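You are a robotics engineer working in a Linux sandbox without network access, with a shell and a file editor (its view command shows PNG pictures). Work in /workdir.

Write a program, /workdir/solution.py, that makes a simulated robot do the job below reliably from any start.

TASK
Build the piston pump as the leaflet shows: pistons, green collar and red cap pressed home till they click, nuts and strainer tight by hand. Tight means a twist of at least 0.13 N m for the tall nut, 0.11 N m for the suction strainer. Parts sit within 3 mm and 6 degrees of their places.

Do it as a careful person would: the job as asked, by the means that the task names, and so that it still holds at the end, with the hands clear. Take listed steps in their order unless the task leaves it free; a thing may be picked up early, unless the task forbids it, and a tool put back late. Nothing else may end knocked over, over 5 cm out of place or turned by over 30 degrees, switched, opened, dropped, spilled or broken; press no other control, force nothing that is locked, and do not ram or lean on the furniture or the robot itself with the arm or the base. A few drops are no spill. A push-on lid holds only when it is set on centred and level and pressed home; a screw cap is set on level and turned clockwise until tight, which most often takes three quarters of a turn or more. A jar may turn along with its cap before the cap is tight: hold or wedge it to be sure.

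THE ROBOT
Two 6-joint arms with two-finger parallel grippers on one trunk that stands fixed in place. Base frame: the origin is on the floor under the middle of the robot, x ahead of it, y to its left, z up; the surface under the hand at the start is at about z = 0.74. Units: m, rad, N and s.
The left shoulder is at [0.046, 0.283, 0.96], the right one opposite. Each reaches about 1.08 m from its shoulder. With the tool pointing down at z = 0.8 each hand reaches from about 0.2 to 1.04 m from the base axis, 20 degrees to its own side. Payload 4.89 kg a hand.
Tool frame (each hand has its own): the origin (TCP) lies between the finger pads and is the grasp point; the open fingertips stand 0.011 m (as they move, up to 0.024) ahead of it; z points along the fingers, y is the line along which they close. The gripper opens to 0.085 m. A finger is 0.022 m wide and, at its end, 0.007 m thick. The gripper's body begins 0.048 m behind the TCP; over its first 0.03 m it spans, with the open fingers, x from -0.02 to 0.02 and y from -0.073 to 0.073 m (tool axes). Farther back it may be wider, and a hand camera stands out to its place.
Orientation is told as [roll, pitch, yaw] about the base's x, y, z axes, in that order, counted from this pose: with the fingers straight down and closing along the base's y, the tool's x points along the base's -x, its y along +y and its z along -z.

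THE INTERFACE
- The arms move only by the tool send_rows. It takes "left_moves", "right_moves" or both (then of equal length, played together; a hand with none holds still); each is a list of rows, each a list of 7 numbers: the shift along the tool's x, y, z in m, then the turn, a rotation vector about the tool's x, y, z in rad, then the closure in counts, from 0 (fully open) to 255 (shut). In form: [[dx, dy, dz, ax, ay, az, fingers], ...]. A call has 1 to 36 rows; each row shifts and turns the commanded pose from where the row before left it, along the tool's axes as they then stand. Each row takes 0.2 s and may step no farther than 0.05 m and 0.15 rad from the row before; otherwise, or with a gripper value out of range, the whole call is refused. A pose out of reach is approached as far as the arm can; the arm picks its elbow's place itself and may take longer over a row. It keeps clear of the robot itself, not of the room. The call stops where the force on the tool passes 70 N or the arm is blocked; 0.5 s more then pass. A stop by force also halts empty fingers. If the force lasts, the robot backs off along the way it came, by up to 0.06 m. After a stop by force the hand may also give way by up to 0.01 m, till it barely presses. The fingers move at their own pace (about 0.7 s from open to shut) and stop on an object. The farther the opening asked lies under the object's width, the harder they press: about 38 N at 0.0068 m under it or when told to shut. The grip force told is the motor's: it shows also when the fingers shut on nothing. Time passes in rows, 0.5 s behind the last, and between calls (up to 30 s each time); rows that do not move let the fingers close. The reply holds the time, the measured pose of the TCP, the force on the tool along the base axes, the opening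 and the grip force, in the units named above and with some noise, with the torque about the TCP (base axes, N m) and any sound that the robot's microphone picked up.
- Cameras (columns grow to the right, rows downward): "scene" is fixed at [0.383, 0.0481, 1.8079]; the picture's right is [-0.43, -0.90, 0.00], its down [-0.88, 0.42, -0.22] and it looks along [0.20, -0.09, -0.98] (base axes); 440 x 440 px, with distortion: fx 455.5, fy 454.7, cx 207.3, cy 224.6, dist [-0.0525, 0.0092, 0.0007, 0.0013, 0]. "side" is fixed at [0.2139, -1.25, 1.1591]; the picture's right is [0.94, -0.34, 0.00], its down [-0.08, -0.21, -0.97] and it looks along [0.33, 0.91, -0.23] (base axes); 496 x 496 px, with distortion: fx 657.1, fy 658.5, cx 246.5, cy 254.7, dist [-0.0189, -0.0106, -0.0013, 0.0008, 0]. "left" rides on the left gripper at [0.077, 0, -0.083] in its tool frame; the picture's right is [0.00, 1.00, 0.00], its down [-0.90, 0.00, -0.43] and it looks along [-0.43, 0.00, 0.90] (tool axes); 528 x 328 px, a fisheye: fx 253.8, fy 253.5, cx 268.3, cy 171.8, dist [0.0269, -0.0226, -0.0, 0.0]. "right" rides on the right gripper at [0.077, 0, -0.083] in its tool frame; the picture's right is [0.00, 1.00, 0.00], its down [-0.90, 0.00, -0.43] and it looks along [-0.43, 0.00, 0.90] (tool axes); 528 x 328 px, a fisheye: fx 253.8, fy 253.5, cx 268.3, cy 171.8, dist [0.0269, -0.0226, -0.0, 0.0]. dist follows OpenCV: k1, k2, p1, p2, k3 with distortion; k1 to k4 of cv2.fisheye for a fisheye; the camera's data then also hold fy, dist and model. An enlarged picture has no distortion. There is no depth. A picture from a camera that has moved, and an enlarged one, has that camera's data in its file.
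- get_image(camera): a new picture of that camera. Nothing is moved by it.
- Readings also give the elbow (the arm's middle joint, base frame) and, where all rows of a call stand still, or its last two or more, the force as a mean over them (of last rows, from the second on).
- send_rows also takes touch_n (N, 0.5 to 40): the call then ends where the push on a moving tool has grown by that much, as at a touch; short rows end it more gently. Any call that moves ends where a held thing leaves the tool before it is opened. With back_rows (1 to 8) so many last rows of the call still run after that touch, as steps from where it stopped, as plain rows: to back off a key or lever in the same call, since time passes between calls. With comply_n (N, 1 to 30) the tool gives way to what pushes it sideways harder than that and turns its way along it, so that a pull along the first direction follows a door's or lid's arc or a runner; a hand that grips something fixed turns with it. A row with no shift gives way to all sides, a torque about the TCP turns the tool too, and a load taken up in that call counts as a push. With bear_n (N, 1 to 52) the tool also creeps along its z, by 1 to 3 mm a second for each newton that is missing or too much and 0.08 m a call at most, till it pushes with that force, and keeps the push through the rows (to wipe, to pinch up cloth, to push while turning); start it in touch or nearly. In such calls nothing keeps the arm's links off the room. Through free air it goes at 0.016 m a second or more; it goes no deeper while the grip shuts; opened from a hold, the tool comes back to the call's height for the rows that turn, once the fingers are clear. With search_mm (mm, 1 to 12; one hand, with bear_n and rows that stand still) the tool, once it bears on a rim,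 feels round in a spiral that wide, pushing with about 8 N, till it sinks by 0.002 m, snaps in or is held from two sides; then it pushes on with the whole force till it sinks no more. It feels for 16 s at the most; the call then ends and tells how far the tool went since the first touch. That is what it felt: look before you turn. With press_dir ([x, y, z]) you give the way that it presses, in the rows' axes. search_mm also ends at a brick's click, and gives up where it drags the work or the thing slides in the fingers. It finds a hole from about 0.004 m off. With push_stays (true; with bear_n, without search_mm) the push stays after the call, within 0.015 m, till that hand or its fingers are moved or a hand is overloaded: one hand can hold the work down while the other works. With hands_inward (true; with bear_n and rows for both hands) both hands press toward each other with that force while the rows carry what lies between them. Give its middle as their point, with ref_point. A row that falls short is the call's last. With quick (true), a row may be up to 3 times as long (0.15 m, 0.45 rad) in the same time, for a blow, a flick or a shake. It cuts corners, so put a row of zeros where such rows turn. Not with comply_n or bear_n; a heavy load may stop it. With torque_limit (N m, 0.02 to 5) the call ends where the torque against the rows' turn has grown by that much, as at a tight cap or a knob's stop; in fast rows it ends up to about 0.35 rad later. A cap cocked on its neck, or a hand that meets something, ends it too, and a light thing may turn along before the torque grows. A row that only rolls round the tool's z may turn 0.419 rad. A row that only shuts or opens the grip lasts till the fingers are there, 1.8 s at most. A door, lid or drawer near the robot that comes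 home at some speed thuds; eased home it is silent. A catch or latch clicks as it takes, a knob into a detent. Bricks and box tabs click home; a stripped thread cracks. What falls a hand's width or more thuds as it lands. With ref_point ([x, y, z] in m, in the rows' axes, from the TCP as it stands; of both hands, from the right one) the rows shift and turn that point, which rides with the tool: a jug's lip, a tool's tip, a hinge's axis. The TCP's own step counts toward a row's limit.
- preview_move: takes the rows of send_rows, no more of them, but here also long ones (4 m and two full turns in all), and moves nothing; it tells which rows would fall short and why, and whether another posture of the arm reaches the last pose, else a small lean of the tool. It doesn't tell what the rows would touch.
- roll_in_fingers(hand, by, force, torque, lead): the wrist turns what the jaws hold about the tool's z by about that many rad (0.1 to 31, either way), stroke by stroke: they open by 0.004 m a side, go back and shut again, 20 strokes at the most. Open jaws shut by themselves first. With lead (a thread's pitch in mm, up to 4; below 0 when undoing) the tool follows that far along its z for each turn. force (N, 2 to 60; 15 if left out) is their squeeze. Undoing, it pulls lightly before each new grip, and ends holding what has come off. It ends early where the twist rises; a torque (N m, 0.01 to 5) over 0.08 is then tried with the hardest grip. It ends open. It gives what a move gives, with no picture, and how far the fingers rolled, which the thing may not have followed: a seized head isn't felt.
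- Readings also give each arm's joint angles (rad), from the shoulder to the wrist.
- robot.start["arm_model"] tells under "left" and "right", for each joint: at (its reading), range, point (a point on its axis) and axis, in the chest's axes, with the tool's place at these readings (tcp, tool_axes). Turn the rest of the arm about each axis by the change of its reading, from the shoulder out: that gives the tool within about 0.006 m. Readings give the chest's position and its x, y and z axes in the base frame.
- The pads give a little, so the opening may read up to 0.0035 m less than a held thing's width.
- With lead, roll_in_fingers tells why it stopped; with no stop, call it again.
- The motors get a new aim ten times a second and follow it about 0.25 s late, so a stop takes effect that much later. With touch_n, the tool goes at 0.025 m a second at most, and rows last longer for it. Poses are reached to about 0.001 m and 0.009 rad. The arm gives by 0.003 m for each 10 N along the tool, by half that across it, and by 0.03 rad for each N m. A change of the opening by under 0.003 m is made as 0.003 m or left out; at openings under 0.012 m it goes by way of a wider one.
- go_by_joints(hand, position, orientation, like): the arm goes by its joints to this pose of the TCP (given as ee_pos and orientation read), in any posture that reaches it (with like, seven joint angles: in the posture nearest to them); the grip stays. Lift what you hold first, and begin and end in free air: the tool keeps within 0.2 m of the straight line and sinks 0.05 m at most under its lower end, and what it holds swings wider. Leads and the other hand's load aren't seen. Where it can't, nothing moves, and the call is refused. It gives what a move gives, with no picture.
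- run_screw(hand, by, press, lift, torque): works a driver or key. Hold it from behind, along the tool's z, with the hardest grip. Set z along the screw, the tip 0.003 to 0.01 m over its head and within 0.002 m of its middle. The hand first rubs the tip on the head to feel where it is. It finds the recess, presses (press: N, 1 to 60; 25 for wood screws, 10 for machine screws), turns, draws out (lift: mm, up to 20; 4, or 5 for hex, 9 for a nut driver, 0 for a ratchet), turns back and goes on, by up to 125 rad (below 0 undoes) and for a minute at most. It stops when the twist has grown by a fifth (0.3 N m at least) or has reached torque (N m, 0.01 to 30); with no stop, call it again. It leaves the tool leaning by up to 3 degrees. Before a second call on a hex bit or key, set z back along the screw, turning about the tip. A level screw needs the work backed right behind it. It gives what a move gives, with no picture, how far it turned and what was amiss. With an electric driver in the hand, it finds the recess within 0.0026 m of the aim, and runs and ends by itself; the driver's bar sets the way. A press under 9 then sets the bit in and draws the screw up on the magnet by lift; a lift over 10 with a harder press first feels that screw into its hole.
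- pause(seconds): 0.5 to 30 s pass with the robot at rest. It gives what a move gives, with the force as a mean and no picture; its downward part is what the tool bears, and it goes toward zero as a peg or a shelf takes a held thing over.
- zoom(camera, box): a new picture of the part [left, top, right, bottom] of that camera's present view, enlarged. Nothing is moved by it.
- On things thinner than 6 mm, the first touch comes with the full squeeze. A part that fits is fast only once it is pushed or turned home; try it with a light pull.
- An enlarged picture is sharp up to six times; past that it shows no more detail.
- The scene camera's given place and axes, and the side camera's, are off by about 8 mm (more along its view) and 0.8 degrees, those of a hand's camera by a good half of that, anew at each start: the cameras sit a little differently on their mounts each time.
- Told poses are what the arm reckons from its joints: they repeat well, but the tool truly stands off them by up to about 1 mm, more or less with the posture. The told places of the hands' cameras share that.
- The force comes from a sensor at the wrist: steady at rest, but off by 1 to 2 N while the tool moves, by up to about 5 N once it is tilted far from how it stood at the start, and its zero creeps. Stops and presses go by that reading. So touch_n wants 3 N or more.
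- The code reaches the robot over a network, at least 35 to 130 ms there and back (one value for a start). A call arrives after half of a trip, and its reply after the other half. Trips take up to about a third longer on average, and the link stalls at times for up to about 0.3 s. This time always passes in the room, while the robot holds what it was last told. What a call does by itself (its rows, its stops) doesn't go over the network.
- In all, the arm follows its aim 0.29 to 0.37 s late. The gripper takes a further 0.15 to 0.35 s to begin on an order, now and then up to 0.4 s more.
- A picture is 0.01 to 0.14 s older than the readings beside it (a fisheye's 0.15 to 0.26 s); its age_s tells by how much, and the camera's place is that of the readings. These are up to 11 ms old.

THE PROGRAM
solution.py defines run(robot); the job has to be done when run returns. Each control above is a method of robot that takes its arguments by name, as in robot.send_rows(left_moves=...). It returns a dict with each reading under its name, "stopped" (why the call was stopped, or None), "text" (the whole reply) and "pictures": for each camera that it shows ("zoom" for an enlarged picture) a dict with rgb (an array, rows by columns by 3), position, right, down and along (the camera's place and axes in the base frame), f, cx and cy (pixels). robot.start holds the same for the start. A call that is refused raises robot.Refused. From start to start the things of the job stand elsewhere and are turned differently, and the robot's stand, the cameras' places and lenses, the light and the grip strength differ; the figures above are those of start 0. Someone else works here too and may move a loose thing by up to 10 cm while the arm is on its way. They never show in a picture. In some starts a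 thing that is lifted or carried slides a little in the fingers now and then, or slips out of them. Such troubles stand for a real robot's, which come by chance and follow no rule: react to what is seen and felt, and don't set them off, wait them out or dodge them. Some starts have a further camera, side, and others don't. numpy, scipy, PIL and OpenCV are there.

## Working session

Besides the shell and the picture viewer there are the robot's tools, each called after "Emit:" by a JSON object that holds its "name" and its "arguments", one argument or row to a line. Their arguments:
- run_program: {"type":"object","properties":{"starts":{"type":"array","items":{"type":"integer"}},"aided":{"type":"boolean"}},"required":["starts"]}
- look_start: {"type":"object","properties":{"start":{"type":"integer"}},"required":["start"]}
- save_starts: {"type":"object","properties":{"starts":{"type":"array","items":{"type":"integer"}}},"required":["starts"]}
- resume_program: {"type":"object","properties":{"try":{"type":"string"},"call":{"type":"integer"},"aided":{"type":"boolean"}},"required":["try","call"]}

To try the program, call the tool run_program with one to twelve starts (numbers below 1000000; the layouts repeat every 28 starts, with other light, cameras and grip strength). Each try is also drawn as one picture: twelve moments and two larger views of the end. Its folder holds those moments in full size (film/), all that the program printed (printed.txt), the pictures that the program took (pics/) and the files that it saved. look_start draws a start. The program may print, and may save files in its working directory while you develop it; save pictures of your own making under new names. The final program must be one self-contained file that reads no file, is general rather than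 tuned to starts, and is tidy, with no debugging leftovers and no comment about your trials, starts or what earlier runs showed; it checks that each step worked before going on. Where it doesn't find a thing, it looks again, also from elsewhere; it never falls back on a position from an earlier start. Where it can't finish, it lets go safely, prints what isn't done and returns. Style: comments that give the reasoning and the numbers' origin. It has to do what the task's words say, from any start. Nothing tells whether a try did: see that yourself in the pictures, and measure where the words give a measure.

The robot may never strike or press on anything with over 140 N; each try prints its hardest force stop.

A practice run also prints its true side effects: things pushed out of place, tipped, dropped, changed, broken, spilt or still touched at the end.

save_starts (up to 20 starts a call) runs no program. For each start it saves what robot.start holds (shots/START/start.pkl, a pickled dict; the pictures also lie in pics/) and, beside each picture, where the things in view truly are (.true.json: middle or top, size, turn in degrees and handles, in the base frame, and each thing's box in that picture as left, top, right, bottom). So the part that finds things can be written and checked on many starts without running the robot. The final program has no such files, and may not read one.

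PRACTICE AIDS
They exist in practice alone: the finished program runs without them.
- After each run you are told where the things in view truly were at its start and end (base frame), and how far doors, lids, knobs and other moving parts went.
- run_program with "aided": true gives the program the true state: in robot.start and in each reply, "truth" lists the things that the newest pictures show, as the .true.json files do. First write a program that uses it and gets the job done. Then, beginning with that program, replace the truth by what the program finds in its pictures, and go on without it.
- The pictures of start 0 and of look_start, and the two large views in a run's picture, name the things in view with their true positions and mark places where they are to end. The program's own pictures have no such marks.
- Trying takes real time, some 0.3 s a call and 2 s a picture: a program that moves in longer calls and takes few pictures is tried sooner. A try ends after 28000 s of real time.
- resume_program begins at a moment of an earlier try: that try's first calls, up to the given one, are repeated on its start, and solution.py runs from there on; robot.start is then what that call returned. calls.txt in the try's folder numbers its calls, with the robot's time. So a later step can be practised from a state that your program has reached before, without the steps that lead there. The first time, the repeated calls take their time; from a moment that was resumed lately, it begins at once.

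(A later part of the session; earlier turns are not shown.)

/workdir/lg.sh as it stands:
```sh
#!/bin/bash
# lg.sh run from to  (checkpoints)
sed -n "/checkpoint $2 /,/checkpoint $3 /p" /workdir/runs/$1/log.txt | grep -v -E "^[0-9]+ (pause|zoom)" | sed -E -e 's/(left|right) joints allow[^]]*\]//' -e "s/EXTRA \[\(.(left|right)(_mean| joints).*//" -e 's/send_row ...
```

View /workdir/runs/022_start22/film.png

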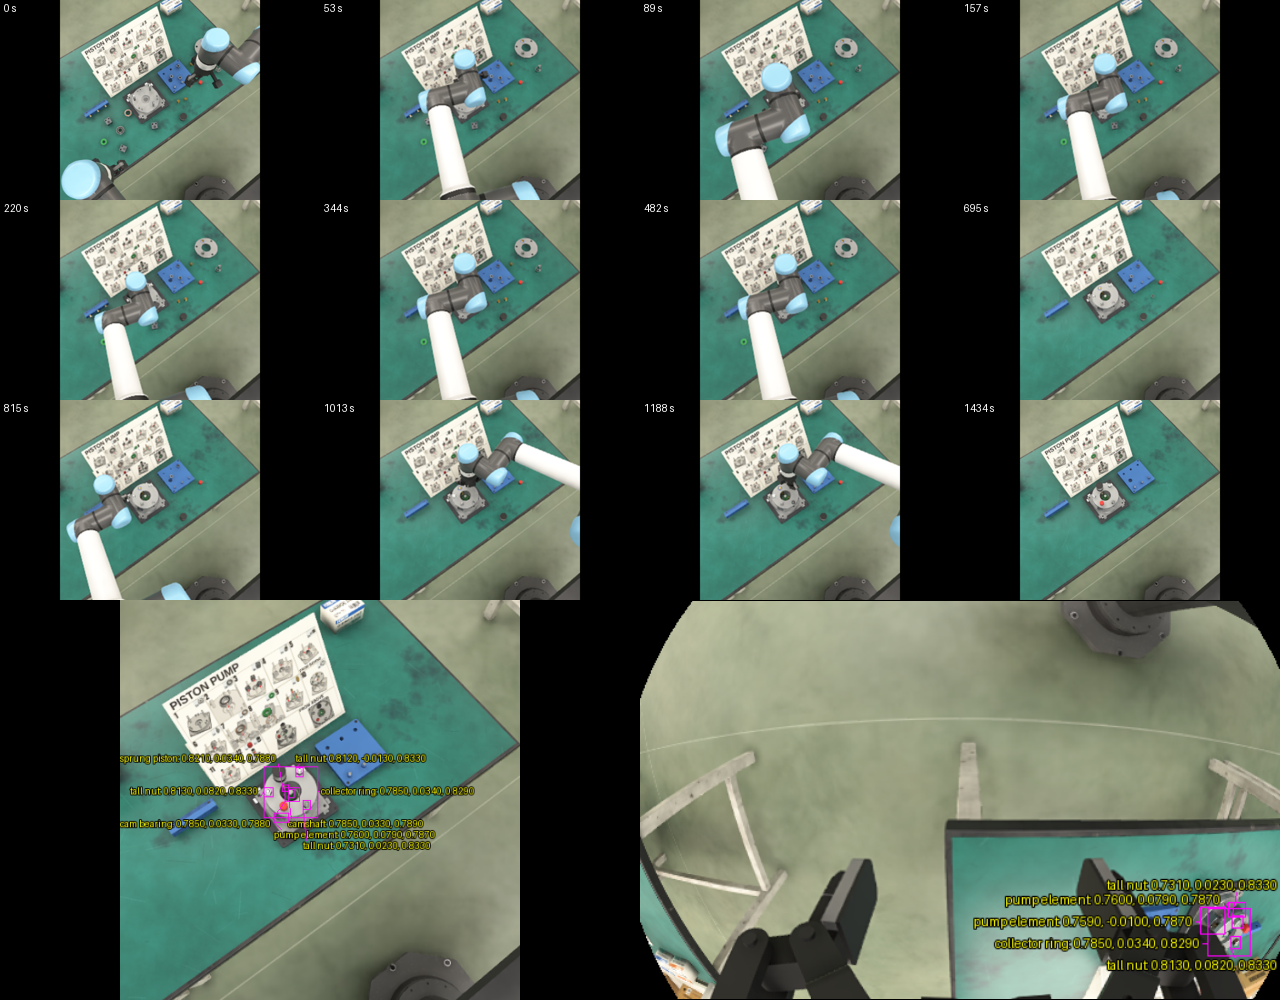

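```bash
cd /workdir; cat runs/022_start22/printed.txt | cut -c1-300 | tail; W=230 ./lg.sh 022_start22 4 14 | grep -E "<|PRINT|====|heard|touch_n|fit@|bear" | cut -c1-210
```

```text
solution.py:585: UserWarning: Gimbal lock detected. Setting third angle to zero since it is not possible to uniquely determine all angles.
  found.append(best_fit(view, kind, results[:5], leeway, others=others))
Attempt 1: the tall nut does not go into its place.
The pump is built.
fitted 19 calls 750 real 2263
==== checkpoint 4 call 154 real 233s
 <plan> ('sprung piston', 'left', array([-0.31, -17. , 0.]), None)
 fit@161 piston rack scan 0.89 q 0.97 in housing [106.9 235.8 -0. 0. 0. 0.] in hand [0.5 1. -182.7 -0. 0. 0.]
 <plan> ('sprung piston', 'left', array([-0.27, -17. , 0.]), None)
165 left=6 touch_n=5.0 c=189 | t274 at[77.9 235.6 35.4 0.2 -16.9 0.] err[0. -0.3 0.3] F[-1.4 -0.1 0.1] Tq[0.02 -0.23 0.] w22.1 f0.1 
167 left=6 touch_n=10 c=255 | t277 at[61.1 236.1 34.9 -0.3 -16.9 0.] err[0.2 0.3 0.7] F[-0.3 0.2 -0.2] Tq[-0.02 -0.08 -0.01] w14.0 f44.2 
 <grasp> ('sprung piston', array([3.06, -0.02, -20.36, -179.97, 76.1 , -179.81]))
 fit@170 sprung piston scan 0.45 q 0.48 in housing [10.5 0.1 73.1 -180. 81.7 -179.7] in hand [7.8 0.2 -21.1 -179.9 68. -179.8]
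 <measure> [3.06 -0.02 -20.36 -179.97 76.1 -179.81]
172 left=12 touch_n=7 c=255 | t286 at[14.8 -0.1 67.2 -0.1 -13.6 0.] err[-0.3 -0.1 0.2] F[-2.7 0. -0.7] Tq[0.06 -0.06 0.01] w14.0 f43.7 
 <insert> ('sprung piston', 0.3)
177 left=7 touch_n=5.0 c=255 | t293 at[7.2 -0.2 66.9 -0.1 -5. 0.1] err[0.1 -0.2 -0.2] F[0. -0.4 -0.3] Tq[0.07 -0.03 0.02] w0.0 f35.6 
178 left=14 touch_n=25 c=255 | t295 at[11.1 -0. 67.7 -0.1 -4.2 0.4] err[-15.8 0. 0.6] F[-1.8 0.4 -1.] Tq[0.02 0.06 0.01] w0.0 f33.9 || heard: snap / stopped in row 11: TOUCH EXTRA [('heard', 'snap'), ('stopped 
 <tamp> ('sprung piston', 0.3, 'snap')
==== checkpoint 5 call 179 real 272s
 <plan> ('sprung piston', 'left', array([-0.27, -17. , 0.]), None)
 fit@186 piston rack scan 0.90 q 0.97 in housing [106.2 235.8 -0. -0. 0. 0.] in hand [-0.2 -0.3 -182.4 -0.4 0. 0.1]
 <plan> ('sprung piston', 'left', array([-0.3, -17. , 0.]), None)
190 left=6 touch_n=5.0 c=189 | t312 at[76.5 281.8 34.7 -0.3 -17.1 0.1] err[-0.6 0. -0.4] F[-1.6 -0.8 -1.] Tq[0.12 -0.3 0.04] w21.6 f0.1 
192 left=6 touch_n=10 c=255 | t315 at[60.4 281.6 33.9 0.2 -17.1 0.1] err[0.3 -0.2 -0.3] F[-0.5 -0.4 -0.4] Tq[0.07 -0.13 0.02] w14.0 f44.1 
 <grasp> ('sprung piston', array([3.79, 0.01, -19.89, -179.6 , 75.93, -179.86]))
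 fit@195 sprung piston scan 0.45 q 0.48 in housing [-5.2 9.3 71.5 -62.2 85.6 178.] in hand [8.2 -0.1 -22.8 -179.7 71.3 -179.9]
 <measure> [3.79 0.01 -19.89 -179.6 75.93 -179.86]
198 left=12 touch_n=7 c=255 | t328 at[-7.2 12.9 66.1 120.1 -13.8 -0.1] err[0. 0.3 -0.3] F[1.3 -1.9 0.8] Tq[0.18 -0.01 -0.01] w14.0 f43.8 
 <insert> ('sprung piston', -0.3)
203 left=6 touch_n=5.0 c=255 | t334 at[-3.7 6.9 67.3 120.1 -5. 0.1] err[0. 0.5 0.2] F[0.2 -1. 0.4] Tq[0.14 0. 0.] w0.0 f35.0 
204 left=13 touch_n=25 c=255 | t337 at[-6.2 10. 68.1 119.8 -4.2 -0.1] err[7.2 -13.3 1.] F[2.5 -3. 0.] Tq[0.04 0.07 0.01] w0.0 f34.0 || heard: snap / stopped in row 11: TOUCH EXTRA [('heard', 'snap'), ('stopped 
 <tamp> ('sprung piston', -0.3, 'snap')
==== checkpoint 6 call 205 real 316s
 <plan> ('sprung piston', 'left', array([-0.3, -17. , 0.]), None)
 fit@212 piston rack scan 0.90 q 0.96 in housing [107.1 235.2 -0. -0. 0. 0.] in hand [0.8 -0. -182.1 -0.3 -0.1 0.1]
 <plan> ('sprung piston', 'left', array([-0.3, -17. , 0.]), None)
216 left=6 touch_n=5.0 c=189 | t357 at[77.9 189.4 35. 0. -17. 0.1] err[-0.1 0.1 -0.1] F[-0.4 -0.9 0.] Tq[0.13 -0.11 0.03] w22.4 f0.1 
218 left=6 touch_n=10 c=255 | t361 at[61.1 189.6 33.7 0. -17. 0.1] err[0.1 0.4 -0.5] F[-0.7 -1. -0.1] Tq[0.13 -0.14 0.03] w14.0 f43.7 
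 <grasp> ('sprung piston', array([3.24, -0.04, -20.02, -179.54, 75.98, -179.51]))
 fit@221 sprung piston scan 0.47 q 0.53 in housing [-4.1 -6.3 75.9 59. 80.5 179.2] in hand [5.5 -0.3 -17.5 -179.8 66.4 -179.7]
 <measure> [3.24 -0.04 -20.02 -179.54 75.98 -179.51]
223 left=12 touch_n=7 c=255 | t372 at[-7.1 -12.1 67. -120. -13.9 0.2] err[0.4 0.9 0.3] F[2.6 3.2 -0.7] Tq[-0.08 0.1 0.01] w14.0 f44.0 
 <insert> ('sprung piston', 0.9)
228 left=7 touch_n=5.0 c=255 | t379 at[-3.7 -5.7 67.8 -120. -5.1 0.1] err[-0.5 -0.1 0.7] F[0. -0.4 0.7] Tq[0.07 -0.01 0.01] w0.0 f35.4 
229 left=14 touch_n=25 c=255 | t382 at[-5.6 -9.6 68.2 -119.7 -4.1 -0.] err[8. 13.6 1.1] F[1.5 2.3 -0.3] Tq[0.06 0.03 0.] w0.0 f34.4 || heard: snap / stopped in row 12: TOUCH EXTRA [('heard', 'snap'), ('stopped 
 <tamp> ('sprung piston', 0.3, 'snap')
==== checkpoint 7 call 230 real 370s
 <plan> ('camshaft', 'right', array([-13.44, 0. , 0.]), None)
 fit@238 camshaft scan 0.73 q 0.86 in housing [-84. -423.8 0. -172.7 -0. -0.] in hand [0.2 -1. -144.1 -159.4 -0.1 0.1]
 <plan> ('camshaft', 'right', array([-22.71, 0. , 0.]), None)
245 right=8 touch_n=5.0 c=189 | t410 at[-84.1 -423.9 70.7 -22.9 0. 0.1] err[-0.1 -0.1 0.2] F[-0.2 -0.8 1.1] Tq[0.11 -0.02 0.02] w22.1 f0.1 
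 <grasp> ('camshaft', array([0.06, -0.14, -70.72, -149.79, -0.06, 0.1]))
 fit@249 camshaft scan 0.71 q 0.74 in housing [0.8 0.8 45.5 -90. -0.1 0.1] in hand [0.7 -0.2 -71.8 -149.8 -0. 0.1]
 <measure> [0.06 -0.14 -70.72 -149.79 -0.06 0.1]
251 right=17 touch_n=7 c=255 | t423 at[0.5 0.3 87.7 59.7 -0. -0.1] err[0.5 0.4 0.] F[-1. -0.9 1.5] Tq[0.1 -0.06 0.02] w13.5 f43.3 
 <insert> ('camshaft', 0.0)
256 right=8 touch_n=10.0 c=255 | t429 at[0.3 0.2 104.9 59.7 -0. -0.1] err[0.3 0.2 6.7] F[-0.3 -0.9 1.2] Tq[0.13 0.01 0.02] w0.0 f33.8 || stopped in row 8: TOUCH EXTRA [('stopped in row 8 (right hand)', "the for
 <tamp> ('camshaft', -1.3, '')
==== checkpoint 8 call 257 real 431s
 <plan> ('cam bearing', 'left', array([-90., -0., 0.]), None)
 fit@265 cam bearing scan 0.94 q 0.94 in housing [-2.5 113.7 -0. 0.3 0. -0.] in hand [1. -0.1 -93.9 90. 0.2 0.1]
 <plan> ('cam bearing', 'left', array([-90., 0., 0.]), None)
272 left=5 touch_n=5.0 c=117 | t456 at[-2.3 114.5 30.6 -89.7 0.2 -0.2] err[0.2 0.7 -0.3] F[0.6 0.1 -0.1] Tq[-0.02 0.07 0.03] w46.0 f0.0 
 <grasp> ('cam bearing', array([0.86, 0.12, -30.6 , 90.01, -0.23, -0.23]))
 fit@276 cam bearing scan 0.89 q 0.93 in housing [0.4 -2. 89. 89.8 -0.1 -0.2] in hand [1.2 0.1 -30.4 90. -0.2 -0.4]
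 <measure> [0.86 0.12 -30.6 90.01 -0.23 -0.23]
278 left=23 touch_n=7 c=255 | t470 at[-0.8 -1.7 80.1 -0.2 0.2 -0.1] err[-0.1 0.3 -0.] F[1.2 -0.8 0.1] Tq[0.11 0.12 0.02] w38.0 f43.2 
 <insert> ('cam bearing', 8.5)
283 left=14 touch_n=10.0 c=174 | t478 at[-0.3 -2.4 78.2 0.3 0.2 -0.1] err[-0.3 -0.4 6.2] F[0.3 0.1 0.4] Tq[0. 0.08 0.02] w26.8 f0.1 || stopped in row 14: TOUCH EXTRA [('stopped in row 14 (left hand)', "the forc
 <tamp> ('cam bearing', -1.8, '')
==== checkpoint 9 call 284 real 491s
 <plan> ('green collar', 'left', array([7.76, -0. , -0.]), None)
 fit@291 green collar scan 0.85 q 0.86 in housing [-56.3 295.1 -0. -6.6 0. -0.] in hand [0.1 -0.9 -89.1 -14.9 0.1 -0.]
 <plan> ('green collar', 'left', array([8.14, 0. , -0.]), None)
296 left=4 touch_n=5.0 c=132 | t494 at[-56.8 295.3 26.8 8.3 -0.1 -0.] err[-0.5 0.3 0.5] F[1.1 -0.7 -0.1] Tq[0.1 0.14 0.02] w40.8 f0.0 
 <grasp> ('green collar', array([0.44, 0. , -26.8 , -14.88, 0.11, -0.03]))
 fit@300 green collar scan 0.74 q 0.61 in housing [2. 0.1 86.9 -14.7 -1.8 0.3] in hand [2.6 -0. -28.7 -14.9 -1.6 0.4]
 <measure> [0.44 0. -26.8 -14.88 0.11 -0.03]
302 left=18 touch_n=7 c=255 | t505 at[-0.9 0.1 83.4 0.2 -0.2 -0.2] err[-0.4 0.1 -0.4] F[0.3 -0.8 0.7] Tq[0.11 0.02 0.01] w32.8 f43.9 
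 <insert> ('green collar', 1.6)
307 left=16 touch_n=30 c=201 | t514 at[0.5 -0.8 88.1 0.2 -0.3 -0.] err[0.5 -0.8 17.7] F[0.2 -0.3 2.9] Tq[0.02 -0.08 0.02] w17.7 f0.7 || heard: snap / stopped in row 16: TOUCH EXTRA [('heard', 'snap'), ('stopped
 <tamp> ('green collar', -0.3, 'snap')
==== checkpoint 10 call 308 real 544s
 <plan> ('transfer tube', 'left', array([-30., 0., 0.]), None)
 fit@315 transfer tube scan 0.70 q 0.83 in housing [-103.6 -134.9 0. 0.3 0. -0.] in hand [0.7 -3.2 -111.7 29.8 -0. 0.]
 fit@315 transfer tube scan 0.26 q 0.13 in housing [-100.1 -150.4 7.5 0. 90. -81.3] in hand [11.4 -15. -104.2 90. 89.9 -20.8]
 <plan> ('transfer tube', 'left', array([-30., 0., 0.]), None)
320 left=9 touch_n=5.0 c=186 | t530 at[-102.9 -135.3 35.3 -29.5 0. -0.1] err[0.7 -0.4 -0.2] F[0.2 -0.6 1.2] Tq[0.1 0.01 0.02] w22.9 f0.0 
 <grasp> ('transfer tube', array([-0.83, 0.04, -35.27, 29.79, -0.03, 0.05]))
 fit@324 transfer tube scan 0.57 q 0.64 in housing [43.6 -0.4 68. 29.9 -0.2 -0.3] in hand [-1.3 -0.5 -34.8 29.8 -0.3 -0.1]
 <measure> [-0.83 0.04 -35.27 29.79 -0.03 0.05]
326 left=8 touch_n=7 c=255 | t539 at[45.2 0.1 88.6 0.1 -0.1 -0.2] err[0.4 0.1 1.3] F[-0.3 -0.4 3.7] Tq[0.07 0.1 0.01] w14.8 f43.6 
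 <insert> ('transfer tube', 1.3)
331 left=13 touch_n=20 c=255 | t547 at[44.2 -0.5 106.4 0.1 0. -0.2] err[0.2 -0.5 12.2] F[0.7 -0.5 1.6] Tq[0.11 0.14 0.01] w0.0 f32.9 || stopped in row 13: TOUCH EXTRA [('stopped in row 13 (left hand)', "the for
 <tamp> ('transfer tube', -0.8, '')
==== checkpoint 11 call 332 real 611s
 <plan> ('transfer tube', 'left', array([-30., -0., 0.]), None)
 fit@339 transfer tube scan 0.67 q 0.79 in housing [-115.5 -173.4 0. 0.3 0. -0.] in hand [2.4 -2.8 -111.3 30. -0.1 -0.2]
 fit@339 transfer tube scan 0.23 NONE paint 1.15 in housing [-127.8 -168.6 7.5 0. 90. 24.8] in hand [-10.6 -4.8 -103.8 -45. 89.8 -50.]
 <plan> ('transfer tube', 'left', array([-30., 0., 0.]), None)
344 left=9 touch_n=5.0 c=186 | t563 at[-115.7 -173.5 35.1 -29.8 0.2 0.2] err[-0.2 -0.1 -0.4] F[0.2 -1.1 -0.3] Tq[0.15 0.02 0.01] w22.9 f0.1 
 <grasp> ('transfer tube', array([0.21, -0.11, -35.07, 30.02, -0.06, -0.23]))
 fit@348 transfer tube scan 0.58 q 0.58 in housing [-21.3 37.6 66.1 29.9 1.3 0.8] in hand [0.8 -0.6 -36.4 30. 1.3 0.6]
 <measure> [0.21 -0.11 -35.07 30.02 -0.06 -0.23]
350 left=8 touch_n=7 c=255 | t573 at[-22.3 38.1 88. -0.1 0.1 0.2] err[-0.2 -0. 0.9] F[0.2 -0.8 3.] Tq[0.12 0.03 0.02] w14.8 f43.9 
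 <insert> ('transfer tube', 0.9)
355 left=12 touch_n=20 c=255 | t580 at[-21.4 37.6 106.7 -0.1 0.1 0.2] err[0.6 -0.5 12.5] F[-0.2 -0.7 1.4] Tq[0.15 0.01 0.02] w0.0 f35.6 || stopped in row 12: TOUCH EXTRA [('stopped in row 12 (left hand)', "the 
 <tamp> ('transfer tube', -0.5, '')
==== checkpoint 12 call 356 real 674s
 <plan> ('transfer tube', 'right', array([0., 0., -0.]), None)
 fit@364 transfer tube scan 0.73 q 0.85 in housing [26.4 -326.3 0. 0.1 0. -0.] in hand [2.2 -0.3 -108.5 -0.3 0. 0.1]
 fit@364 transfer tube scan 0.29 q 0.18 in housing [13.9 -327.5 7.5 0. 90. -6.1] in hand [-10.3 -1.5 -101. 90. 89.9 84.2]
 <plan> ('transfer tube', 'right', array([0., 0., 0.]), None)
371 right=9 touch_n=5.0 c=186 | t604 at[26.3 -326.2 34.5 -0.1 0. -0.1] err[-0.1 0.1 -1.] F[-0.2 -1. 1.1] Tq[0.13 -0.02 0.02] w22.9 f0.1 
 <grasp> ('transfer tube', array([0.15, 0.07, -34.51, 0.17, -0. , 0.11]))
 fit@375 transfer tube scan 0.57 q 0.56 in housing [-21.1 -38.3 64.7 0. 1.6 0.] in hand [1.5 -0.2 -37.4 0.2 1.6 0.1]
 <measure> [0.15 0.07 -34.51 0.17 -0. 0.11]
377 right=8 touch_n=7 c=255 | t614 at[-22.4 -38.1 88. -0.1 0. -0.1] err[-0.2 0. 1.5] F[-1. -1.1 3.6] Tq[0.12 -0.07 0.03] w14.8 f43.4 
 <insert> ('transfer tube', 1.5)
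382 right=13 touch_n=20 c=255 | t622 at[-21.4 -37.9 107.2 -0.1 0. -0.2] err[0.6 0.2 13.] F[-0.4 -1.1 1.] Tq[0.08 -0.02 0.02] w0.0 f35.2 || stopped in row 13: TOUCH EXTRA [('stopped in row 13 (right hand)', "the
 <tamp> ('transfer tube', -0.0, '')
==== checkpoint 13 call 383 real 748s
 <plan> ('collector ring', 'right', array([-16.73, -0. , 0.]), None)
 fit@390 collector ring scan 0.82 q 0.64 in housing [62.2 -467. 0. -11.4 0. -0.] in hand [-0.5 -0.8 -176.7 5. 0. -0.2]
 <plan> ('collector ring', 'right', array([-15.48, -0. , 0.]), None)
397 right=11 touch_n=5.0 c=107 | t643 at[49.7 -510.4 24.9 -15.3 0. 0.1] err[-0.4 0.3 -0.1] F[-0.6 -0.5 1.4] Tq[0.06 -0.07 0.03] w49.9 f0.0 
 <grasp> ('collector ring', array([0.64, 45.25, -25. , 3.82, 0.01, -0.11]))
 <measure> [-0.72 45.14 -25.13 3.69 -0.3 -0.11]
403 right=19 touch_n=7 c=255 | t655 at[-2. -45. 120.9 -3.6 0.4 0.2] err[0. 0.1 21.9] F[-0.7 -0.7 -3.6] Tq[-0.08 -0.08 0.02] w41.1 f43.5 || stopped in row 8: TOUCH EXTRA [('stopped in row 8 (right hand)', "the f
 <insert> ('collector ring', 21.9)
408 right=30 touch_n=30 c=69 | t666 at[0.4 0.5 106. -0.1 0.1 0.1] err[0.4 0.5 18.4] F[-1.9 -0.8 3.8] Tq[0.09 -0.09 0.] w59.5 f1.2 || stopped in row 30: TOUCH EXTRA [('stopped in row 30 (right hand)', "the force
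 <tamp> ('collector ring', 0.4, '')
==== checkpoint 14 call 409 real 832s
```

```bash
cd /workdir && W=200 ./lg.sh 022_start22 14 16 | sed -e 's/EXTRA.*//' -e 's/stopped in row/row/' | cut -c1-190
```

```text
==== checkpoint 14 call 409 real 832s
410 right=3 c=69 | t669 at[-26.2 0.2 167.7 -0.1 0.2 -0.] err[0.2 0.1 0.1] F[-0.1 -0.8 0.4] Tq[0.1 -0.02 0.] w61.9 f0.1 
411 right=1 c=0 | t670 at[-26.2 0.3 167.9 -0.1 0.2 -0.] err[0.1 0.1 0.2] F[-0.4 -0.6 0.2] Tq[0.07 -0.05 0.] w85.3 f0.1 
 housing moved [-0.04 -0.04 -0.]
 <plan> ('tall nut', 'right', array([-11.53, 0. , -0.]), array([-124.85, -215.97, 0. , 0.05, 0. , -0.]))
414 right=10 c=0 | t675 at[-4.5 -221.3 107.8 -11.2 0. -0.2] err[0.5 -0.4 -0.2] F[-0.4 -1.3 1.] Tq[0.16 -0.05 0.] w85.3 f0.0 
 fit@416 tall nut scan 0.98 q 0.94 in housing [-4.9 -221. 16. -2.8 0. -0.] in hand [-0.4 0.2 -91.9 8.5 -0. 0.1]
 fit@416 tall nut scan 0.92 q 0.50 in housing [-8.8 -220.9 24. -2.9 0. -0.] in hand [-4.3 -0.4 -83.9 8.3 -0. 0.1]
 fit@416 tall nut scan 0.92 q 0.53 in housing [-0.4 -221.1 21. 177.7 34.1 -0.3] in hand [4. 1.1 -87. -171.2 34.1 -0.4]
 fit@416 tall nut scan 0.91 q 0.49 in housing [-1.4 -217.4 21. -110.8 28.8 19.8] in hand [2.4 4.5 -86.9 -99.6 28.9 19.8]
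 <plan> ('tall nut', 'right', array([-2.83, 0. , 0.]), array([-124.85, -215.97, 0. , 0.05, 0. , -0.]))
417 right=1 c=180 | t679 at[-4.5 -221.2 107.9 -11.2 0. -0.1] err[0.3 -0.1 -0.] F[-0.5 -1.2 0.9] Tq[0.16 -0.07 0.01] w24.7 f0.1 
418 right=2 c=180 | t680 at[-4.9 -220.8 58.2 -2.9 0.1 0.3] err[-0. 0.3 -0.2] F[-0.9 -1.3 1.4] Tq[0.17 -0.12 0.02] w24.7 f0.1 
421 right=5 touch_n=5.0 c=180 | t683 at[-4.7 -220.8 43.8 -2.6 0.2 0.2] err[0.2 0.3 -0.6] F[-0.8 -1.5 0.2] Tq[0.21 -0.11 0.02] w24.7 f0.0 
422 right=1 c=255 | t684 at[-4.7 -220.7 43.9 -2.6 0.2 0.2] err[0.2 0.4 -0.5] F[-1. -1.2 0.3] Tq[0.19 -0.14 0.02] w16.9 f43.9 
 <grasp> ('tall nut', array([-0.1 , -0.08, -27.82, -0.13, -0.17, -0.17]))
423 right=6 c=255 | t686 at[-124.5 -215.7 48.1 0.2 0.3 0.2] err[0.1 0.3 0.3] F[-0.5 -1.1 0.5] Tq[0.14 -0.06 0.] w16.9 f44.0 
424 right=9 touch_n=5.0 c=255 | t688 at[-124.6 -215.4 27.8 0.2 0.3 0.2] err[0. 0.6 5.] F[-0.5 -0.7 1.] Tq[0.11 -0.09 0.03] w16.9 f44.3 || row 9: TOUCH 
425 right=1 c=183 | t690 at[-124.7 -215.5 27.8 0.2 0.3 0.2] err[-0.1 -0.1 0.] F[-0.5 -0.6 0.4] Tq[0.08 -0.07 0.02] w23.9 f0.0 
426 right=1 c=183 | t691 at[-124.6 -215.4 42.5 0.2 0.3 0.2] err[-0.1 0. 0.1] F[-0.4 -1.6 0.4] Tq[0.21 -0.05 0.] w23.9 f0.1 
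 <plan> ('tall nut', 'left', array([0., 0., 0.]), None)
427 right=19 c=183 | t695 at[-384.6 -587.6 308.8 0.2 0.1 0.2] err[-0.1 -1.4 -1.1] F[-0.2 -1. 0.1] Tq[0.14 -0.02 0.] w23.9 f0.0 
428 left=27 c=0 | t701 at[-123.9 -215.2 94.7 0.3 0.2 -0.2] err[-0.7 -1.8 1.3] F[0.7 0. -0.1] Tq[0.01 0.08 0.01] w85.3 f0.1 
 fit@430 tall nut scan 0.96 q 0.90 in housing [-124. -216.1 -0. -0.2 0. -0.] in hand [0.2 -0.6 -95. -0.5 -0.2 0.3]
 fit@430 tall nut scan 0.88 q 0.50 in housing [-128. -215.6 8. -0.6 0. -0.] in hand [-3.8 -0.1 -87. -0.9 -0.2 0.3]
 fit@430 tall nut scan 0.89 q 0.55 in housing [-118.6 -216.2 5. 179.4 35.7 0.1] in hand [5.6 -0.8 -90. 178.9 35.9 -0.2]
 fit@430 tall nut scan 0.89 q 0.51 in housing [-120.5 -212.3 5. -108.7 29.4 19.7] in hand [3.7 3.1 -90. -109. 29.7 19.7]
 <plan> ('tall nut', 'left', array([-0.52, 0. , -0.]), None)
431 left=1 c=180 | t705 at[-123.9 -215. 94.9 0.3 0.2 -0.3] err[-0.5 -1.1 1.2] F[0.4 0.3 0.1] Tq[-0.03 0.05 0.02] w25.2 f0.0 
432 left=2 c=180 | t706 at[-124.4 -217.3 43.6 -0.2 0.1 -0.3] err[-0.4 -1.2 1.2] F[0.3 -0.5 -0.2] Tq[0.08 0.01 0.02] w25.2 f0.1 
433 left=1 c=180 | t707 at[-124.3 -217.2 43.9 -0.2 0.1 -0.3] err[-0.3 -1.1 1.5] F[0.3 -0.3 -0.2] Tq[0.05 0.02 0.03] w25.2 f0.1 
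434 left=1 c=180 | t708 at[-123.7 -216.5 43. -0.2 -0.2 0.1] err[0.3 -0.4 0.6] F[0.2 0.2 0.4] Tq[-0.02 0.01 0.02] w25.2 f0.1 
437 left=5 touch_n=5.0 c=180 | t711 at[-123.7 -216.4 29.3 -0.2 -0.2 0.1] err[0.3 -0.3 0.9] F[-0.1 -0.4 0.] Tq[0.05 -0.05 0.02] w25.2 f0.2 
438 left=1 c=255 | t712 at[-123.7 -216.4 29.3 -0.2 -0.2 0.1] err[0.3 -0.3 0.9] F[0.1 -0.7 0.5] Tq[0.1 0. 0.02] w16.9 f44.5 
 <grasp> ('tall nut', array([-0.38, -0.06, -29.29, -0.01, 0.23, -0.11]))
439 left=31 c=255 | t719 at[26.7 47.7 137. 135.2 -0.2 0.2] err[-0.6 -0.1 0.7] F[0.5 0. -0.1] Tq[0. 0.05 0.02] w16.9 f43.9 
 fit@441 tall nut scan 0.58 q 0.69 in housing [22.6 51.3 102.2 135.2 -5.7 0.] in hand [5.4 0.2 -35. 0.1 -5.5 -0.1]
 <measure> [5.4 0.19 -34.96 0.06 -5.49 -0.12]
442 left=2 c=255 | t721 at[29. 46.9 137.1 135.2 5.4 0.1] err[-0.1 0.5 -0.2] F[0.5 -0.2 -1.] Tq[0.03 0.03 0.01] w16.9 f44.0 
443 left=11 touch_n=7 c=255 | t724 at[29. 46.7 129.4 135.3 5.4 0.1] err[-0.1 0.3 8.1] F[-0.5 -0.7 0.6] Tq[0.1 -0.06 0.04] w16.9 f43.9 || row 10: TOUCH 
444 left=36 torque_limit=0.15 c=255 | t732 at[28.5 47.6 128.8 -152.4 5.1 0.2] err[-0.4 -1.2 1.8] F[1.2 -1.1 3.5] Tq[-0.05 0.01 0.02] w17.2 f43.5 
445 left=5 touch_n=6 c=255 | t734 at[28.7 48.4 134.7 -152.1 5.2 0.1] err[-0.2 -0.4 0.7] F[0.8 -1.4 0.] Tq[0.19 0.08 0.03] w17.2 f43.6 
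 <start_thread> False
446 left=36 c=255 | t742 at[28.7 46.4 137.4 65.5 5.4 0.1] err[-0.4 -0. 0.1] F[1. -0.5 0.1] Tq[0.08 0.12 0.] w17.2 f44.5 
447 left=17 c=255 | t746 at[28.7 45.8 138.1 135.6 5.7 0.2] err[-0.4 -0.6 0.8] F[0.1 -0.6 -0.5] Tq[0.1 -0.02 0.01] w17.2 f43.8 
 fit@449 tall nut scan 0.64 q 0.74 in housing [29.2 44.9 107.1 135.6 3.1 0.2] in hand [2.1 0.1 -31. 0.1 -2.6 -0.1]
 <measure> [5.4 0.19 -34.96 0.06 -5.49 -0.12]
450 left=1 c=255 | t748 at[29.6 46.9 138.5 135.5 5.2 -0.2] err[0.5 0.5 1.2] F[0.1 -1.1 0.2] Tq[0.16 -0.01 0.02] w17.2 f44.1 
451 left=1 c=255 | t749 at[28.8 45.8 137.1 135.1 5.7 0.2] err[-0.3 -0.6 -0.2] F[0.9 -0.3 -0.3] Tq[0.06 0.1 0.01] w17.2 f43.6 
452 left=11 touch_n=7 c=255 | t751 at[28.7 46.2 129.3 135.1 5.6 0.1] err[-0.4 -0.2 8.] F[0.8 -0.5 0.4] Tq[0.11 0.05 0.01] w17.2 f44.2 || row 11: TOUCH 
453 left=36 torque_limit=0.15 c=255 | t759 at[29.5 48.6 129.1 -152.7 5.4 -0.1] err[0.3 0.2 2.2] F[-0.4 -1.7 5.4] Tq[0.11 -0.02 0.03] w17.2 f43.2 
454 left=5 touch_n=6 c=255 | t761 at[29. 48.7 134.5 -152.5 5.5 -0.2] err[-0.2 0.3 0.6] F[0.5 -1.1 -0.3] Tq[0.16 0.05 0.03] w17.2 f43.6 
 <start_thread> False
455 left=36 c=255 | t769 at[29. 48. 136.9 65.6 5.4 0.2] err[-0.1 1.6 -0.4] F[0.4 -0.6 -0.1] Tq[0.1 0.04 0.] w17.2 f43.4 
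456 left=17 c=255 | t773 at[29.1 47.9 138.3 135.5 5.2 0.] err[0. 1.5 1.] F[-0.1 -0.5 0.2] Tq[0.08 -0.03 0.01] w17.2 f43.6 
 fit@458 tall nut scan 0.65 q 0.70 in housing [28.4 48.2 105.9 135.6 0.7 -0.1] in hand [3.7 0.2 -32.2 0.1 -4.5 -0.1]
 <measure> [5.4 0.19 -34.96 0.06 -5.49 -0.12]
459 left=1 c=255 | t775 at[29.3 46.4 137.3 135.5 5.7 -0.1] err[0.2 -0. -0.] F[-0.4 -0.1 0.] Tq[0.02 -0.08 0.02] w17.2 f44.4 
460 left=11 touch_n=7 c=255 | t778 at[29. 45.7 129.1 135.5 5.7 -0.1] err[-0.1 -0.7 7.8] F[0.1 -0.5 0.9] Tq[0.08 0.05 0.02] w17.2 f43.7 || row 10: TOUCH 
461 left=36 torque_limit=0.15 c=255 | t786 at[29.6 48.5 128.7 -152.9 5.3 -0.3] err[-0.2 -0. 2.] F[1.3 -1.4 4.] Tq[0.13 -0.02 0.03] w17.2 f43.6 
462 left=5 touch_n=6 c=255 | t787 at[29.1 48.4 134.7 -152.7 5.3 -0.3] err[-0.7 -0.1 1.] F[0.1 -0.7 -0.7] Tq[0.12 -0.02 0.02] w17.2 f44.0 
 <start_thread> False
463 left=36 c=255 | t795 at[29.1 47.7 137. 65.2 5.9 0.2] err[0. 1.3 -0.3] F[1.3 0.1 -0.4] Tq[-0.01 0.16 0.01] w17.2 f43.6 
464 left=17 c=255 | t799 at[28.8 47.5 138.2 135.3 5.5 0.6] err[-0.3 1.1 0.9] F[-0.2 -0.7 -0.8] Tq[0.09 -0.05 0.02] w17.2 f43.7 
PRINT Attempt 1: the tall nut does not go into its place.
465 left=3 c=255 | t801 at[28.8 47.5 138.3 135.3 5.5 0.6] err[0. -0. 0.1] F[-0.2 -0.8 -0.9] Tq[0.11 -0.06 0.02] w17.2 f44.0 
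466 left=1 c=255 | t802 at[29. 45.9 137.3 135.2 5.4 0.1] err[-0.1 -0.5 -0.] F[0.2 -0.7 -0.5] Tq[0.1 0. 0.02] w17.2 f43.9 
467 left=30 c=255 | t808 at[23.3 147.1 55.6 0.4 5.5 0.2] err[0.4 0.1 0.3] F[0.9 -0.1 0.6] Tq[0.01 0.12 0.03] w17.2 f43.7 
468 left=9 touch_n=5.0 c=255 | t811 at[23.4 147.2 30.4 0.5 5.5 0.2] err[0.5 0.2 0.1] F[0.5 -0.5 0.4] Tq[0.08 0.06 0.02] w17.2 f43.5 
469 left=1 c=182 | t812 at[23.3 147.1 30.4 0. 5.5 0.2] err[0.4 0.1 0.1] F[0.7 -0.6 0.1] Tq[0.09 0.08 0.02] w23.9 f0.0 
470 left=1 c=182 | t813 at[24.6 147.5 38.9 0. 5.5 0.2] err[0.9 0.4 0.4] F[0. -0.9 0.2] Tq[0.13 -0.03 0.01] w23.9 f0.0 
 <plan> ('tall nut', 'left', array([0., 0., 0.]), None)
471 left=8 c=182 | t815 at[25.3 147.5 91.9 0.4 0.3 0.1] err[0.4 0.1 -0.1] F[0.1 -1. 0.5] Tq[0.14 -0.01 0.03] w23.9 f0.0 
472 left=1 c=0 | t817 at[25.2 147.5 91.8 0.4 0.3 0.1] err[0.2 0.1 -0.2] F[0.5 -0.8 0.6] Tq[0.12 0.05 0.02] w85.3 f0.0 
 fit@474 tall nut scan 0.97 q 0.88 in housing [21.1 147.3 -0. 0. 0. -0.] in hand [-3.6 -0.3 -91.8 -0.4 -0.3 -0.1]
 fit@474 tall nut scan 0.91 q 0.56 in housing [17.8 147.2 8. -0.2 0. -0.] in hand [-7. -0.4 -83.8 -0.6 -0.3 -0.1]
 fit@474 tall nut scan 0.90 q 0.56 in housing [26.6 147.3 5.1 179.6 36.9 0.3] in hand [1.9 -0.4 -86.7 179.3 37.2 0.4]
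 fit@474 tall nut scan 0.90 q 0.51 in housing [24.3 143.3 5. 176.8 30. 19.7] in hand [-0.5 -4.3 -86.8 176.4 30.3 19.8]
 <plan> ('tall nut', 'left', array([-0.26, 0. , 0.]), None)
475 left=1 c=180 | t820 at[25.2 147.5 91.8 0.4 0.3 0.1] err[0.2 0.1 -0.2] F[0.5 -0.5 0.8] Tq[0.08 0.05 0.03] w24.7 f0.1 
476 left=2 c=180 | t821 at[21.4 147.9 42.5 -0.1 0.2 0.1] err[0.3 0.6 0.1] F[0.3 -1.2 0.1] Tq[0.18 0.02 0.03] w24.7 f0.0 
479 left=5 touch_n=5.0 c=180 | t824 at[21.3 147.7 28.7 -0.1 0.2 0.1] err[0.2 0.4 0.3] F[0.8 -0.9 0.1] Tq[0.15 0.09 0.03] w24.7 f0.0 
480 left=1 c=255 | t826 at[21.3 147.6 28.7 -0.1 0.2 0.1] err[0.2 0.3 0.3] F[0.4 -1.2 0.] Tq[0.18 0.04 0.03] w16.9 f44.1 
 <grasp> ('tall nut', array([-0.06, -0.06, -28.69, 0.14, -0.23, -0.12]))
481 left=31 c=255 | t832 at[27.4 47.4 135.8 135.2 0.1 0.1] err[0.1 -0.4 0.1] F[-0.7 -0.7 0.] Tq[0.09 -0.12 0.02] w16.9 f43.6 
 fit@483 tall nut scan 0.59 q 0.79 in housing [26.5 48.3 106. 135.4 -1.3 -0.] in hand [1.3 0. -29.9 0.1 -1.4 -0.1]
 <measure> [-0.06 -0.06 -28.69 0.14 -0.23 -0.12]
484 left=1 c=255 | t835 at[27.4 47.4 130.7 135.2 0.1 0.1] err[0.1 -0.4 -0.] F[1. -1.1 -0.4] Tq[0.16 0.12 0.03] w16.9 f44.3 
485 left=11 touch_n=7 c=255 | t836 at[27.2 48.3 124.5 135.2 0. 0.1] err[-0.1 0.5 9.8] F[-0.6 0. 0.6] Tq[0.1 -0.08 0.03] w16.9 f43.5 || row 6: TOUCH 
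486 left=36 torque_limit=0.15 c=255 | t844 at[27.2 48. 123.3 -152.7 0.4 0.1] err[0.4 0.4 1.2] F[1.3 1.9 0.4] Tq[0.08 0.13 0.05] w16.9 f44.0 
487 left=5 touch_n=6 c=255 | t846 at[27.2 48. 123.3 -152.7 0.4 0.1] err[0.4 0.4 -5.8] F[0.1 0. 0.3] Tq[0.09 0.1 0.01] w16.9 f44.0 || row 4: TOUCH 
 <start_thread> True
 <insert> ('tall nut', 9.8)
488 left=15 c=213 | t850 at[27.2 46.8 123.5 87.4 0.4 -0.1] err[-0.3 -0.9 0.2] F[0. -0.7 0.3] Tq[0.09 0.04 0.02] w16.9 f16.8 
489 left=12 torque_limit=0.15 c=213 | t854 at[28.8 48.2 122.4 -174.9 0.1 0.] err[1.3 0.5 -0.9] F[4.2 2.5 -0.7] Tq[0.16 -0.03 0.04] w16.9 f16.4 
490 left=17 c=213 | t859 at[28.2 46.9 122.6 125.3 0.3 0.] err[0.7 -0.8 0.4] F[3.7 0.1 -0.1] Tq[0.05 -0.06 0.01] w16.9 f17.1 
491 left=13 torque_limit=0.15 c=213 | t862 at[28.7 48.1 121.4 -174.7 0.3 0.] err[1.2 0.4 -0.8] F[2.9 3.6 0.2] Tq[0.06 -0.04 0.03] w17.2 f17.1 
492 left=17 c=213 | t868 at[27.9 47. 121.4 125.6 0.3 0.1] err[0.4 -0.7 0.4] F[1.6 1.6 -0.2] Tq[0.12 -0.09 0.02] w16.9 f16.8 
493 left=13 torque_limit=0.15 c=213 | t871 at[28.7 48.3 119.9 -174.7 -0. 0.] err[1.2 0.6 -1.1] F[3.8 4.1 0.5] Tq[0.01 -0.08 0.03] w17.2 f16.3 
494 left=17 c=213 | t877 at[28.1 46.9 119.9 125.5 0.2 -0.1] err[0.6 -0.8 0.2] F[2.8 1.8 0.3] Tq[0.08 -0.01 0.03] w16.9 f16.9 
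495 left=13 torque_limit=0.15 c=213 | t880 at[28.6 48.2 118.8 -174.8 -0. 0.] err[1.1 0.5 -0.9] F[4.9 2. -1.2] Tq[0.21 -0.1 0.03] w16.9 f17.1 
496 left=17 c=213 | t886 at[27.5 47.5 118.5 125.2 0.3 -0.1] err[0. -0.2 0.] F[1.9 1.6 0.2] Tq[0.11 -0.04 0.] w16.9 f16.6 
497 left=13 torque_limit=0.15 c=213 | t889 at[28. 48. 117.4 -174.8 -0.1 -0.1] err[0.5 0.3 -1.1] F[4.6 2.5 0.8] Tq[0.19 -0.14 0.04] w17.2 f16.7 
498 left=17 c=213 | t895 at[27.9 47.1 117.5 125.4 0.3 0.1] err[0.4 -0.6 0.3] F[2.4 2.8 0.4] Tq[0.04 -0.07 0.02] w16.9 f16.9 
499 left=13 torque_limit=0.15 c=213 | t898 at[28.2 48.1 116.3 -174.9 0.1 0.2] err[0.7 0.4 -0.9] F[3.6 3.5 0.7] Tq[0.19 -0.11 0.04] w17.2 f16.7 
500 left=17 c=213 | t904 at[27.9 47. 115.6 125.1 0.2 -0.1] err[0.4 -0.7 -0.4] F[2.5 1.5 0.9] Tq[0.12 0.06 0.01] w16.9 f16.4 
501 left=5 torque_limit=0.15 c=213 | t906 at[26.3 47.3 115.3 27.4 0.1 -0.] err[-1.2 -0.4 -0.7] F[-2.8 2.9 0.4] Tq[0.12 0.17 0.05] w16.9 f16.5 
502 left=1 c=183 | t908 at[26.3 47.3 115.3 27.2 0.1 -0.] err[-1.2 -0.4 -0.7] F[1. -0.4 0.5] Tq[0.07 0.11 0.01] w24.4 f0.0 
503 left=1 c=183 | t908 at[26.7 46.8 129.7 27.7 0.1 -0.] err[-0.8 -0.9 -0.] F[-0.2 -1.2 0.1] Tq[0.17 -0.05 0.01] w24.4 f0.0 
==== checkpoint 15 call 503 real 1246s
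504 left=6 c=183 | t910 at[-25.6 0.1 167.7 0.3 -0.2 -0.1] err[0.7 0.1 0.1] F[0. -0.7 0.] Tq[0.12 -0.01 0.02] w24.4 f0.0 
505 left=1 c=0 | t912 at[-25.6 -0. 167.7 0.3 -0.2 -0.1] err[0.4 -0.1 0.] F[0.2 -0.5 0.] Tq[0.07 0. 0.02] w85.3 f0.0 
 housing moved [0.12 0.15 0.03]
 <plan> ('tall nut', 'right', array([16.31, 0. , 0.]), None)
508 left=22 c=0 | t919 at[-386.2 515.4 311. 0.3 -0.2 -0.1] err[0.6 0.1 -0.3] F[0.8 -0.3 -0.3] Tq[0.05 0.09 0.02] w85.3 f0.0 
509 right=20 c=183 | t923 at[56.3 -256.4 108.2 16.3 0.1 0.1] err[-0.3 0.3 0.2] F[-0.4 -1.7 0.4] Tq[0.24 -0.07 0.] w23.9 f0.0 
510 right=1 c=0 | t925 at[55.8 -256.9 107.7 16.2 0.1 0.1] err[-0.7 -0.3 -0.4] F[-0.5 -1.1 1.] Tq[0.16 -0.07 0.01] w85.3 f0.0 
 fit@512 tall nut scan 0.94 q 0.90 in housing [56.8 -257. 16. -36.2 0. -0.] in hand [1.1 -0.5 -91.7 -52.5 -0.2 0.]
 fit@512 tall nut scan 0.89 q 0.48 in housing [53.3 -258.6 24. -29.2 0. -0.] in hand [-2.7 -1.1 -83.7 -45.5 -0.2 0.]
 fit@512 tall nut scan 0.90 q 0.50 in housing [62. -255.7 21. -161.9 35.6 1.2] in hand [6.4 -0.7 -86.7 -178.1 35.8 1.3]
 fit@512 tall nut scan 0.89 q 0.50 in housing [62. -258. 21. -150. 29.8 18.2] in hand [5.8 -2.9 -86.7 -166.1 29.9 18.3]
 <plan> ('tall nut', 'right', array([-11.49, 0. , -0.]), None)
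513 right=6 c=0 | t929 at[27.3 -189.1 108.4 -11.3 0. -0.1] err[-0.9 -0.4 0.4] F[-0.2 -1.3 0.3] Tq[0.2 -0.04 0.01] w85.3 f0.0 
 fit@515 tall nut scan 0.94 q 0.93 in housing [28.6 -188.8 16. -7.6 0. -0.] in hand [1.2 0.8 -92.3 3.5 -0. 0.1]
 fit@515 tall nut scan 0.89 q 0.52 in housing [25.2 -188.6 24. -4.5 0. -0.] in hand [-2.2 0.4 -84.3 6.6 -0. 0.1]
 fit@515 tall nut scan 0.91 q 0.56 in housing [33.9 -190.1 21.1 168.7 36.3 1.1] in hand [6.6 0.5 -87.3 179.8 36.3 1.]
 fit@515 tall nut scan 0.91 q 0.50 in housing [32.2 -192.8 21.1 176.2 31.1 19.4] in hand [5.5 -2.4 -87.3 -172.7 31.1 19.3]
 <plan> ('tall nut', 'right', array([-7.67, 0. , 0.]), None)
516 right=1 c=180 | t933 at[27.3 -189.2 108.3 -11.2 0. -0.1] err[-0.7 -0.4 0.2] F[0. -1. 0.4] Tq[0.15 0. 0.02] w25.2 f0.1 
517 right=2 c=180 | t934 at[28. -188.2 59.2 -7.7 0.2 -0.1] err[-0.6 0.6 0.8] F[-0.8 -0.8 1.1] Tq[0.11 -0.13 0.02] w25.2 f0.1 
518 right=1 c=180 | t935 at[28.2 -188.7 58.2 -7.8 0.2 -0.1] err[-0.4 0.1 -0.2] F[-0.3 -0.4 0.8] Tq[0.05 -0.04 0.02] w25.2 f0.1 
521 right=5 touch_n=5.0 c=180 | t938 at[28.3 -188.7 43.8 -7.8 0.2 -0.1] err[-0.3 0.1 -0.6] F[-0.5 -1.4 0.9] Tq[0.2 -0.06 0.01] w25.2 f0.0 
522 right=1 c=255 | t939 at[28.3 -188.8 44. -7.8 -0.1 0.3] err[-0.3 -0. -0.4] F[-0.1 -0.8 0.9] Tq[0.13 -0.02 0.02] w17.2 f43.6 
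 <grasp> ('tall nut', array([0.38, 0.06, -27.81, 0.12, -0.23, 0.11]))
523 right=36 c=255 | t947 at[27. -48.4 141.5 169.2 0.3 -0.3] err[-0.8 -0.7 6.7] F[-0.5 -1.2 0.4] Tq[0.17 -0.07 0.01] w17.2 f43.8 
524 right=2 c=255 | t948 at[27.6 -48. 134.9 169.7 0.3 -0.3] err[-0.2 -0.3 0.1] F[-0.2 -0.7 0.5] Tq[0.1 -0.02 0.02] w17.2 f43.8 
 fit@526 tall nut scan 0.75 q 0.75 in housing [26.4 -47.9 105.9 169.9 -1.1 -0.2] in hand [1.2 0.1 -29. 0.1 -1.4 0.1]
 <measure> [0.38 0.06 -27.81 0.12 -0.23 0.11]
527 right=1 c=255 | t950 at[27.4 -48. 129.6 169.7 0.3 -0.3] err[-0.4 -0.3 -0.2] F[-0.2 -0.5 0.2] Tq[0.05 -0.01 0.03] w17.2 f44.3 
528 right=11 touch_n=7 c=255 | t952 at[27.2 -47.8 124. 169.6 0.3 -0.3] err[-0.6 -0.1 10.2] F[-0.5 -0.4 2.1] Tq[0.09 -0.06 0.01] w17.2 f43.4 || row 8: TOUCH 
529 right=36 torque_limit=0.15 c=255 | t960 at[27.3 -47.8 122.9 -118.5 0.3 -0.3] err[-0.3 0.2 1.3] F[-0.1 -1.6 1.] Tq[0.25 0.03 0.04] w17.2 f43.6 
530 right=5 touch_n=6 c=255 | t962 at[27.3 -47.8 122.9 -118.5 0.3 -0.3] err[-0.3 0.2 -5.7] F[-0.3 -1.4 -1.2] Tq[0.22 0. 0.02] w17.2 f43.8 || row 4: TOUCH 
 <start_thread> True
 <insert> ('tall nut', 10.2)
531 right=15 c=213 | t966 at[27.2 -47.8 123.2 121.5 0. -0.1] err[-0.3 -0.2 0.3] F[-0.6 -1.4 1.1] Tq[0.18 0.02 -0.01] w17.2 f16.9 
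532 right=12 torque_limit=0.15 c=213 | t970 at[27.3 -47.8 122.1 -140.7 -0.3 -0.1] err[-0.2 -0.2 -0.8] F[-0.9 -0.8 -1.8] Tq[0.14 -0.11 -0.01] w16.9 f16.5 
533 right=17 c=213 | t976 at[27.6 -47.9 123. 159.1 0.1 0.1] err[0.1 -0.3 1.2] F[-0.2 -1.6 2.1] Tq[0.21 -0.09 0.03] w16.9 f17.2 
534 right=13 torque_limit=0.15 c=213 | t980 at[27.7 -47.5 121.7 -140.8 0.2 0.] err[0.2 0.1 -0.1] F[1.2 -1.2 0.9] Tq[0.19 -0.09 0.03] w16.9 f17.1 
535 right=17 c=213 | t985 at[27.5 -48. 120.9 159.3 0.1 0.2] err[-0. -0.4 0.3] F[-0.8 -0.8 1.2] Tq[0.12 -0.05 0.01] w16.9 f16.3 
536 right=13 torque_limit=0.15 c=213 | t989 at[27.5 -47.5 119.9 -140.6 -0.2 0.3] err[-0. 0.1 -0.7] F[-1. -0.9 -1.5] Tq[0.21 -0.08 0.] w17.2 f16.8 
537 right=17 c=213 | t995 at[27.9 -47.7 120.8 159.3 -0. 0.1] err[0.4 -0.1 1.5] F[-1.1 -1.3 4.] Tq[0.17 -0.03 0.01] w17.2 f20.6 
538 right=13 torque_limit=0.15 c=213 | t998 at[27.6 -47.4 119.6 -140.7 0.2 0.1] err[0.1 0.2 0.3] F[0.8 -1.7 1.] Tq[0.24 -0.06 0.03] w17.2 f20.1 
539 right=17 c=213 | t1003 at[27.5 -47.7 117.9 159.4 -0. 0.1] err[-0. -0.1 -0.2] F[-1.5 -1.7 1.] Tq[0.24 -0.15 0.02] w17.2 f17.0 
540 right=13 torque_limit=0.15 c=213 | t1007 at[27.5 -47.4 116.8 -140.5 -0. -0.1] err[-0. 0.2 -1.3] F[-0.9 -1.2 -1.1] Tq[0.14 -0.04 0.] w17.2 f17.3 
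541 right=17 c=213 | t1013 at[27.4 -47.8 118.2 159.3 -0. 0.] err[-0.1 -0.2 1.4] F[-0.9 -1.1 1.6] Tq[0.12 -0.04 0.02] w16.9 f16.4 
542 right=13 torque_limit=0.15 c=213 | t1016 at[27.4 -47.7 116.8 -140.8 -0.2 0.1] err[-0.1 -0.1 -0.] F[-1.4 -0.5 1.4] Tq[0.08 -0.1 0.03] w17.2 f16.3 
543 right=17 c=213 | t1021 at[27.6 -47.7 116.8 159.2 -0. 0.1] err[0.1 -0.1 1.2] F[-1. -1. 1.5] Tq[0.16 -0.05 0.01] w17.2 f17.1 
544 right=5 torque_limit=0.15 c=213 | t1023 at[27.4 -47.8 116.4 60.1 -0.1 0.1] err[-0.1 -0.2 0.8] F[-1.4 -1.3 1.6] Tq[0.13 -0.15 0.04] w17.2 f16.8 
545 right=1 c=183 | t1025 at[27.4 -48. 115.7 60.1 -0.1 0.1] err[-0.1 -0.4 0.1] F[-1.1 -0.7 1.5] Tq[0.09 -0.17 0.01] w23.7 f0.0 
546 right=1 c=183 | t1026 at[27.3 -48. 130.2 60.1 -0.1 0.1] err[-0.2 -0.4 -0.] F[-0.1 -1. 0.7] Tq[0.15 -0.02 -0.01] w23.7 f0.1 
==== checkpoint 16 call 546 real 1482s
```

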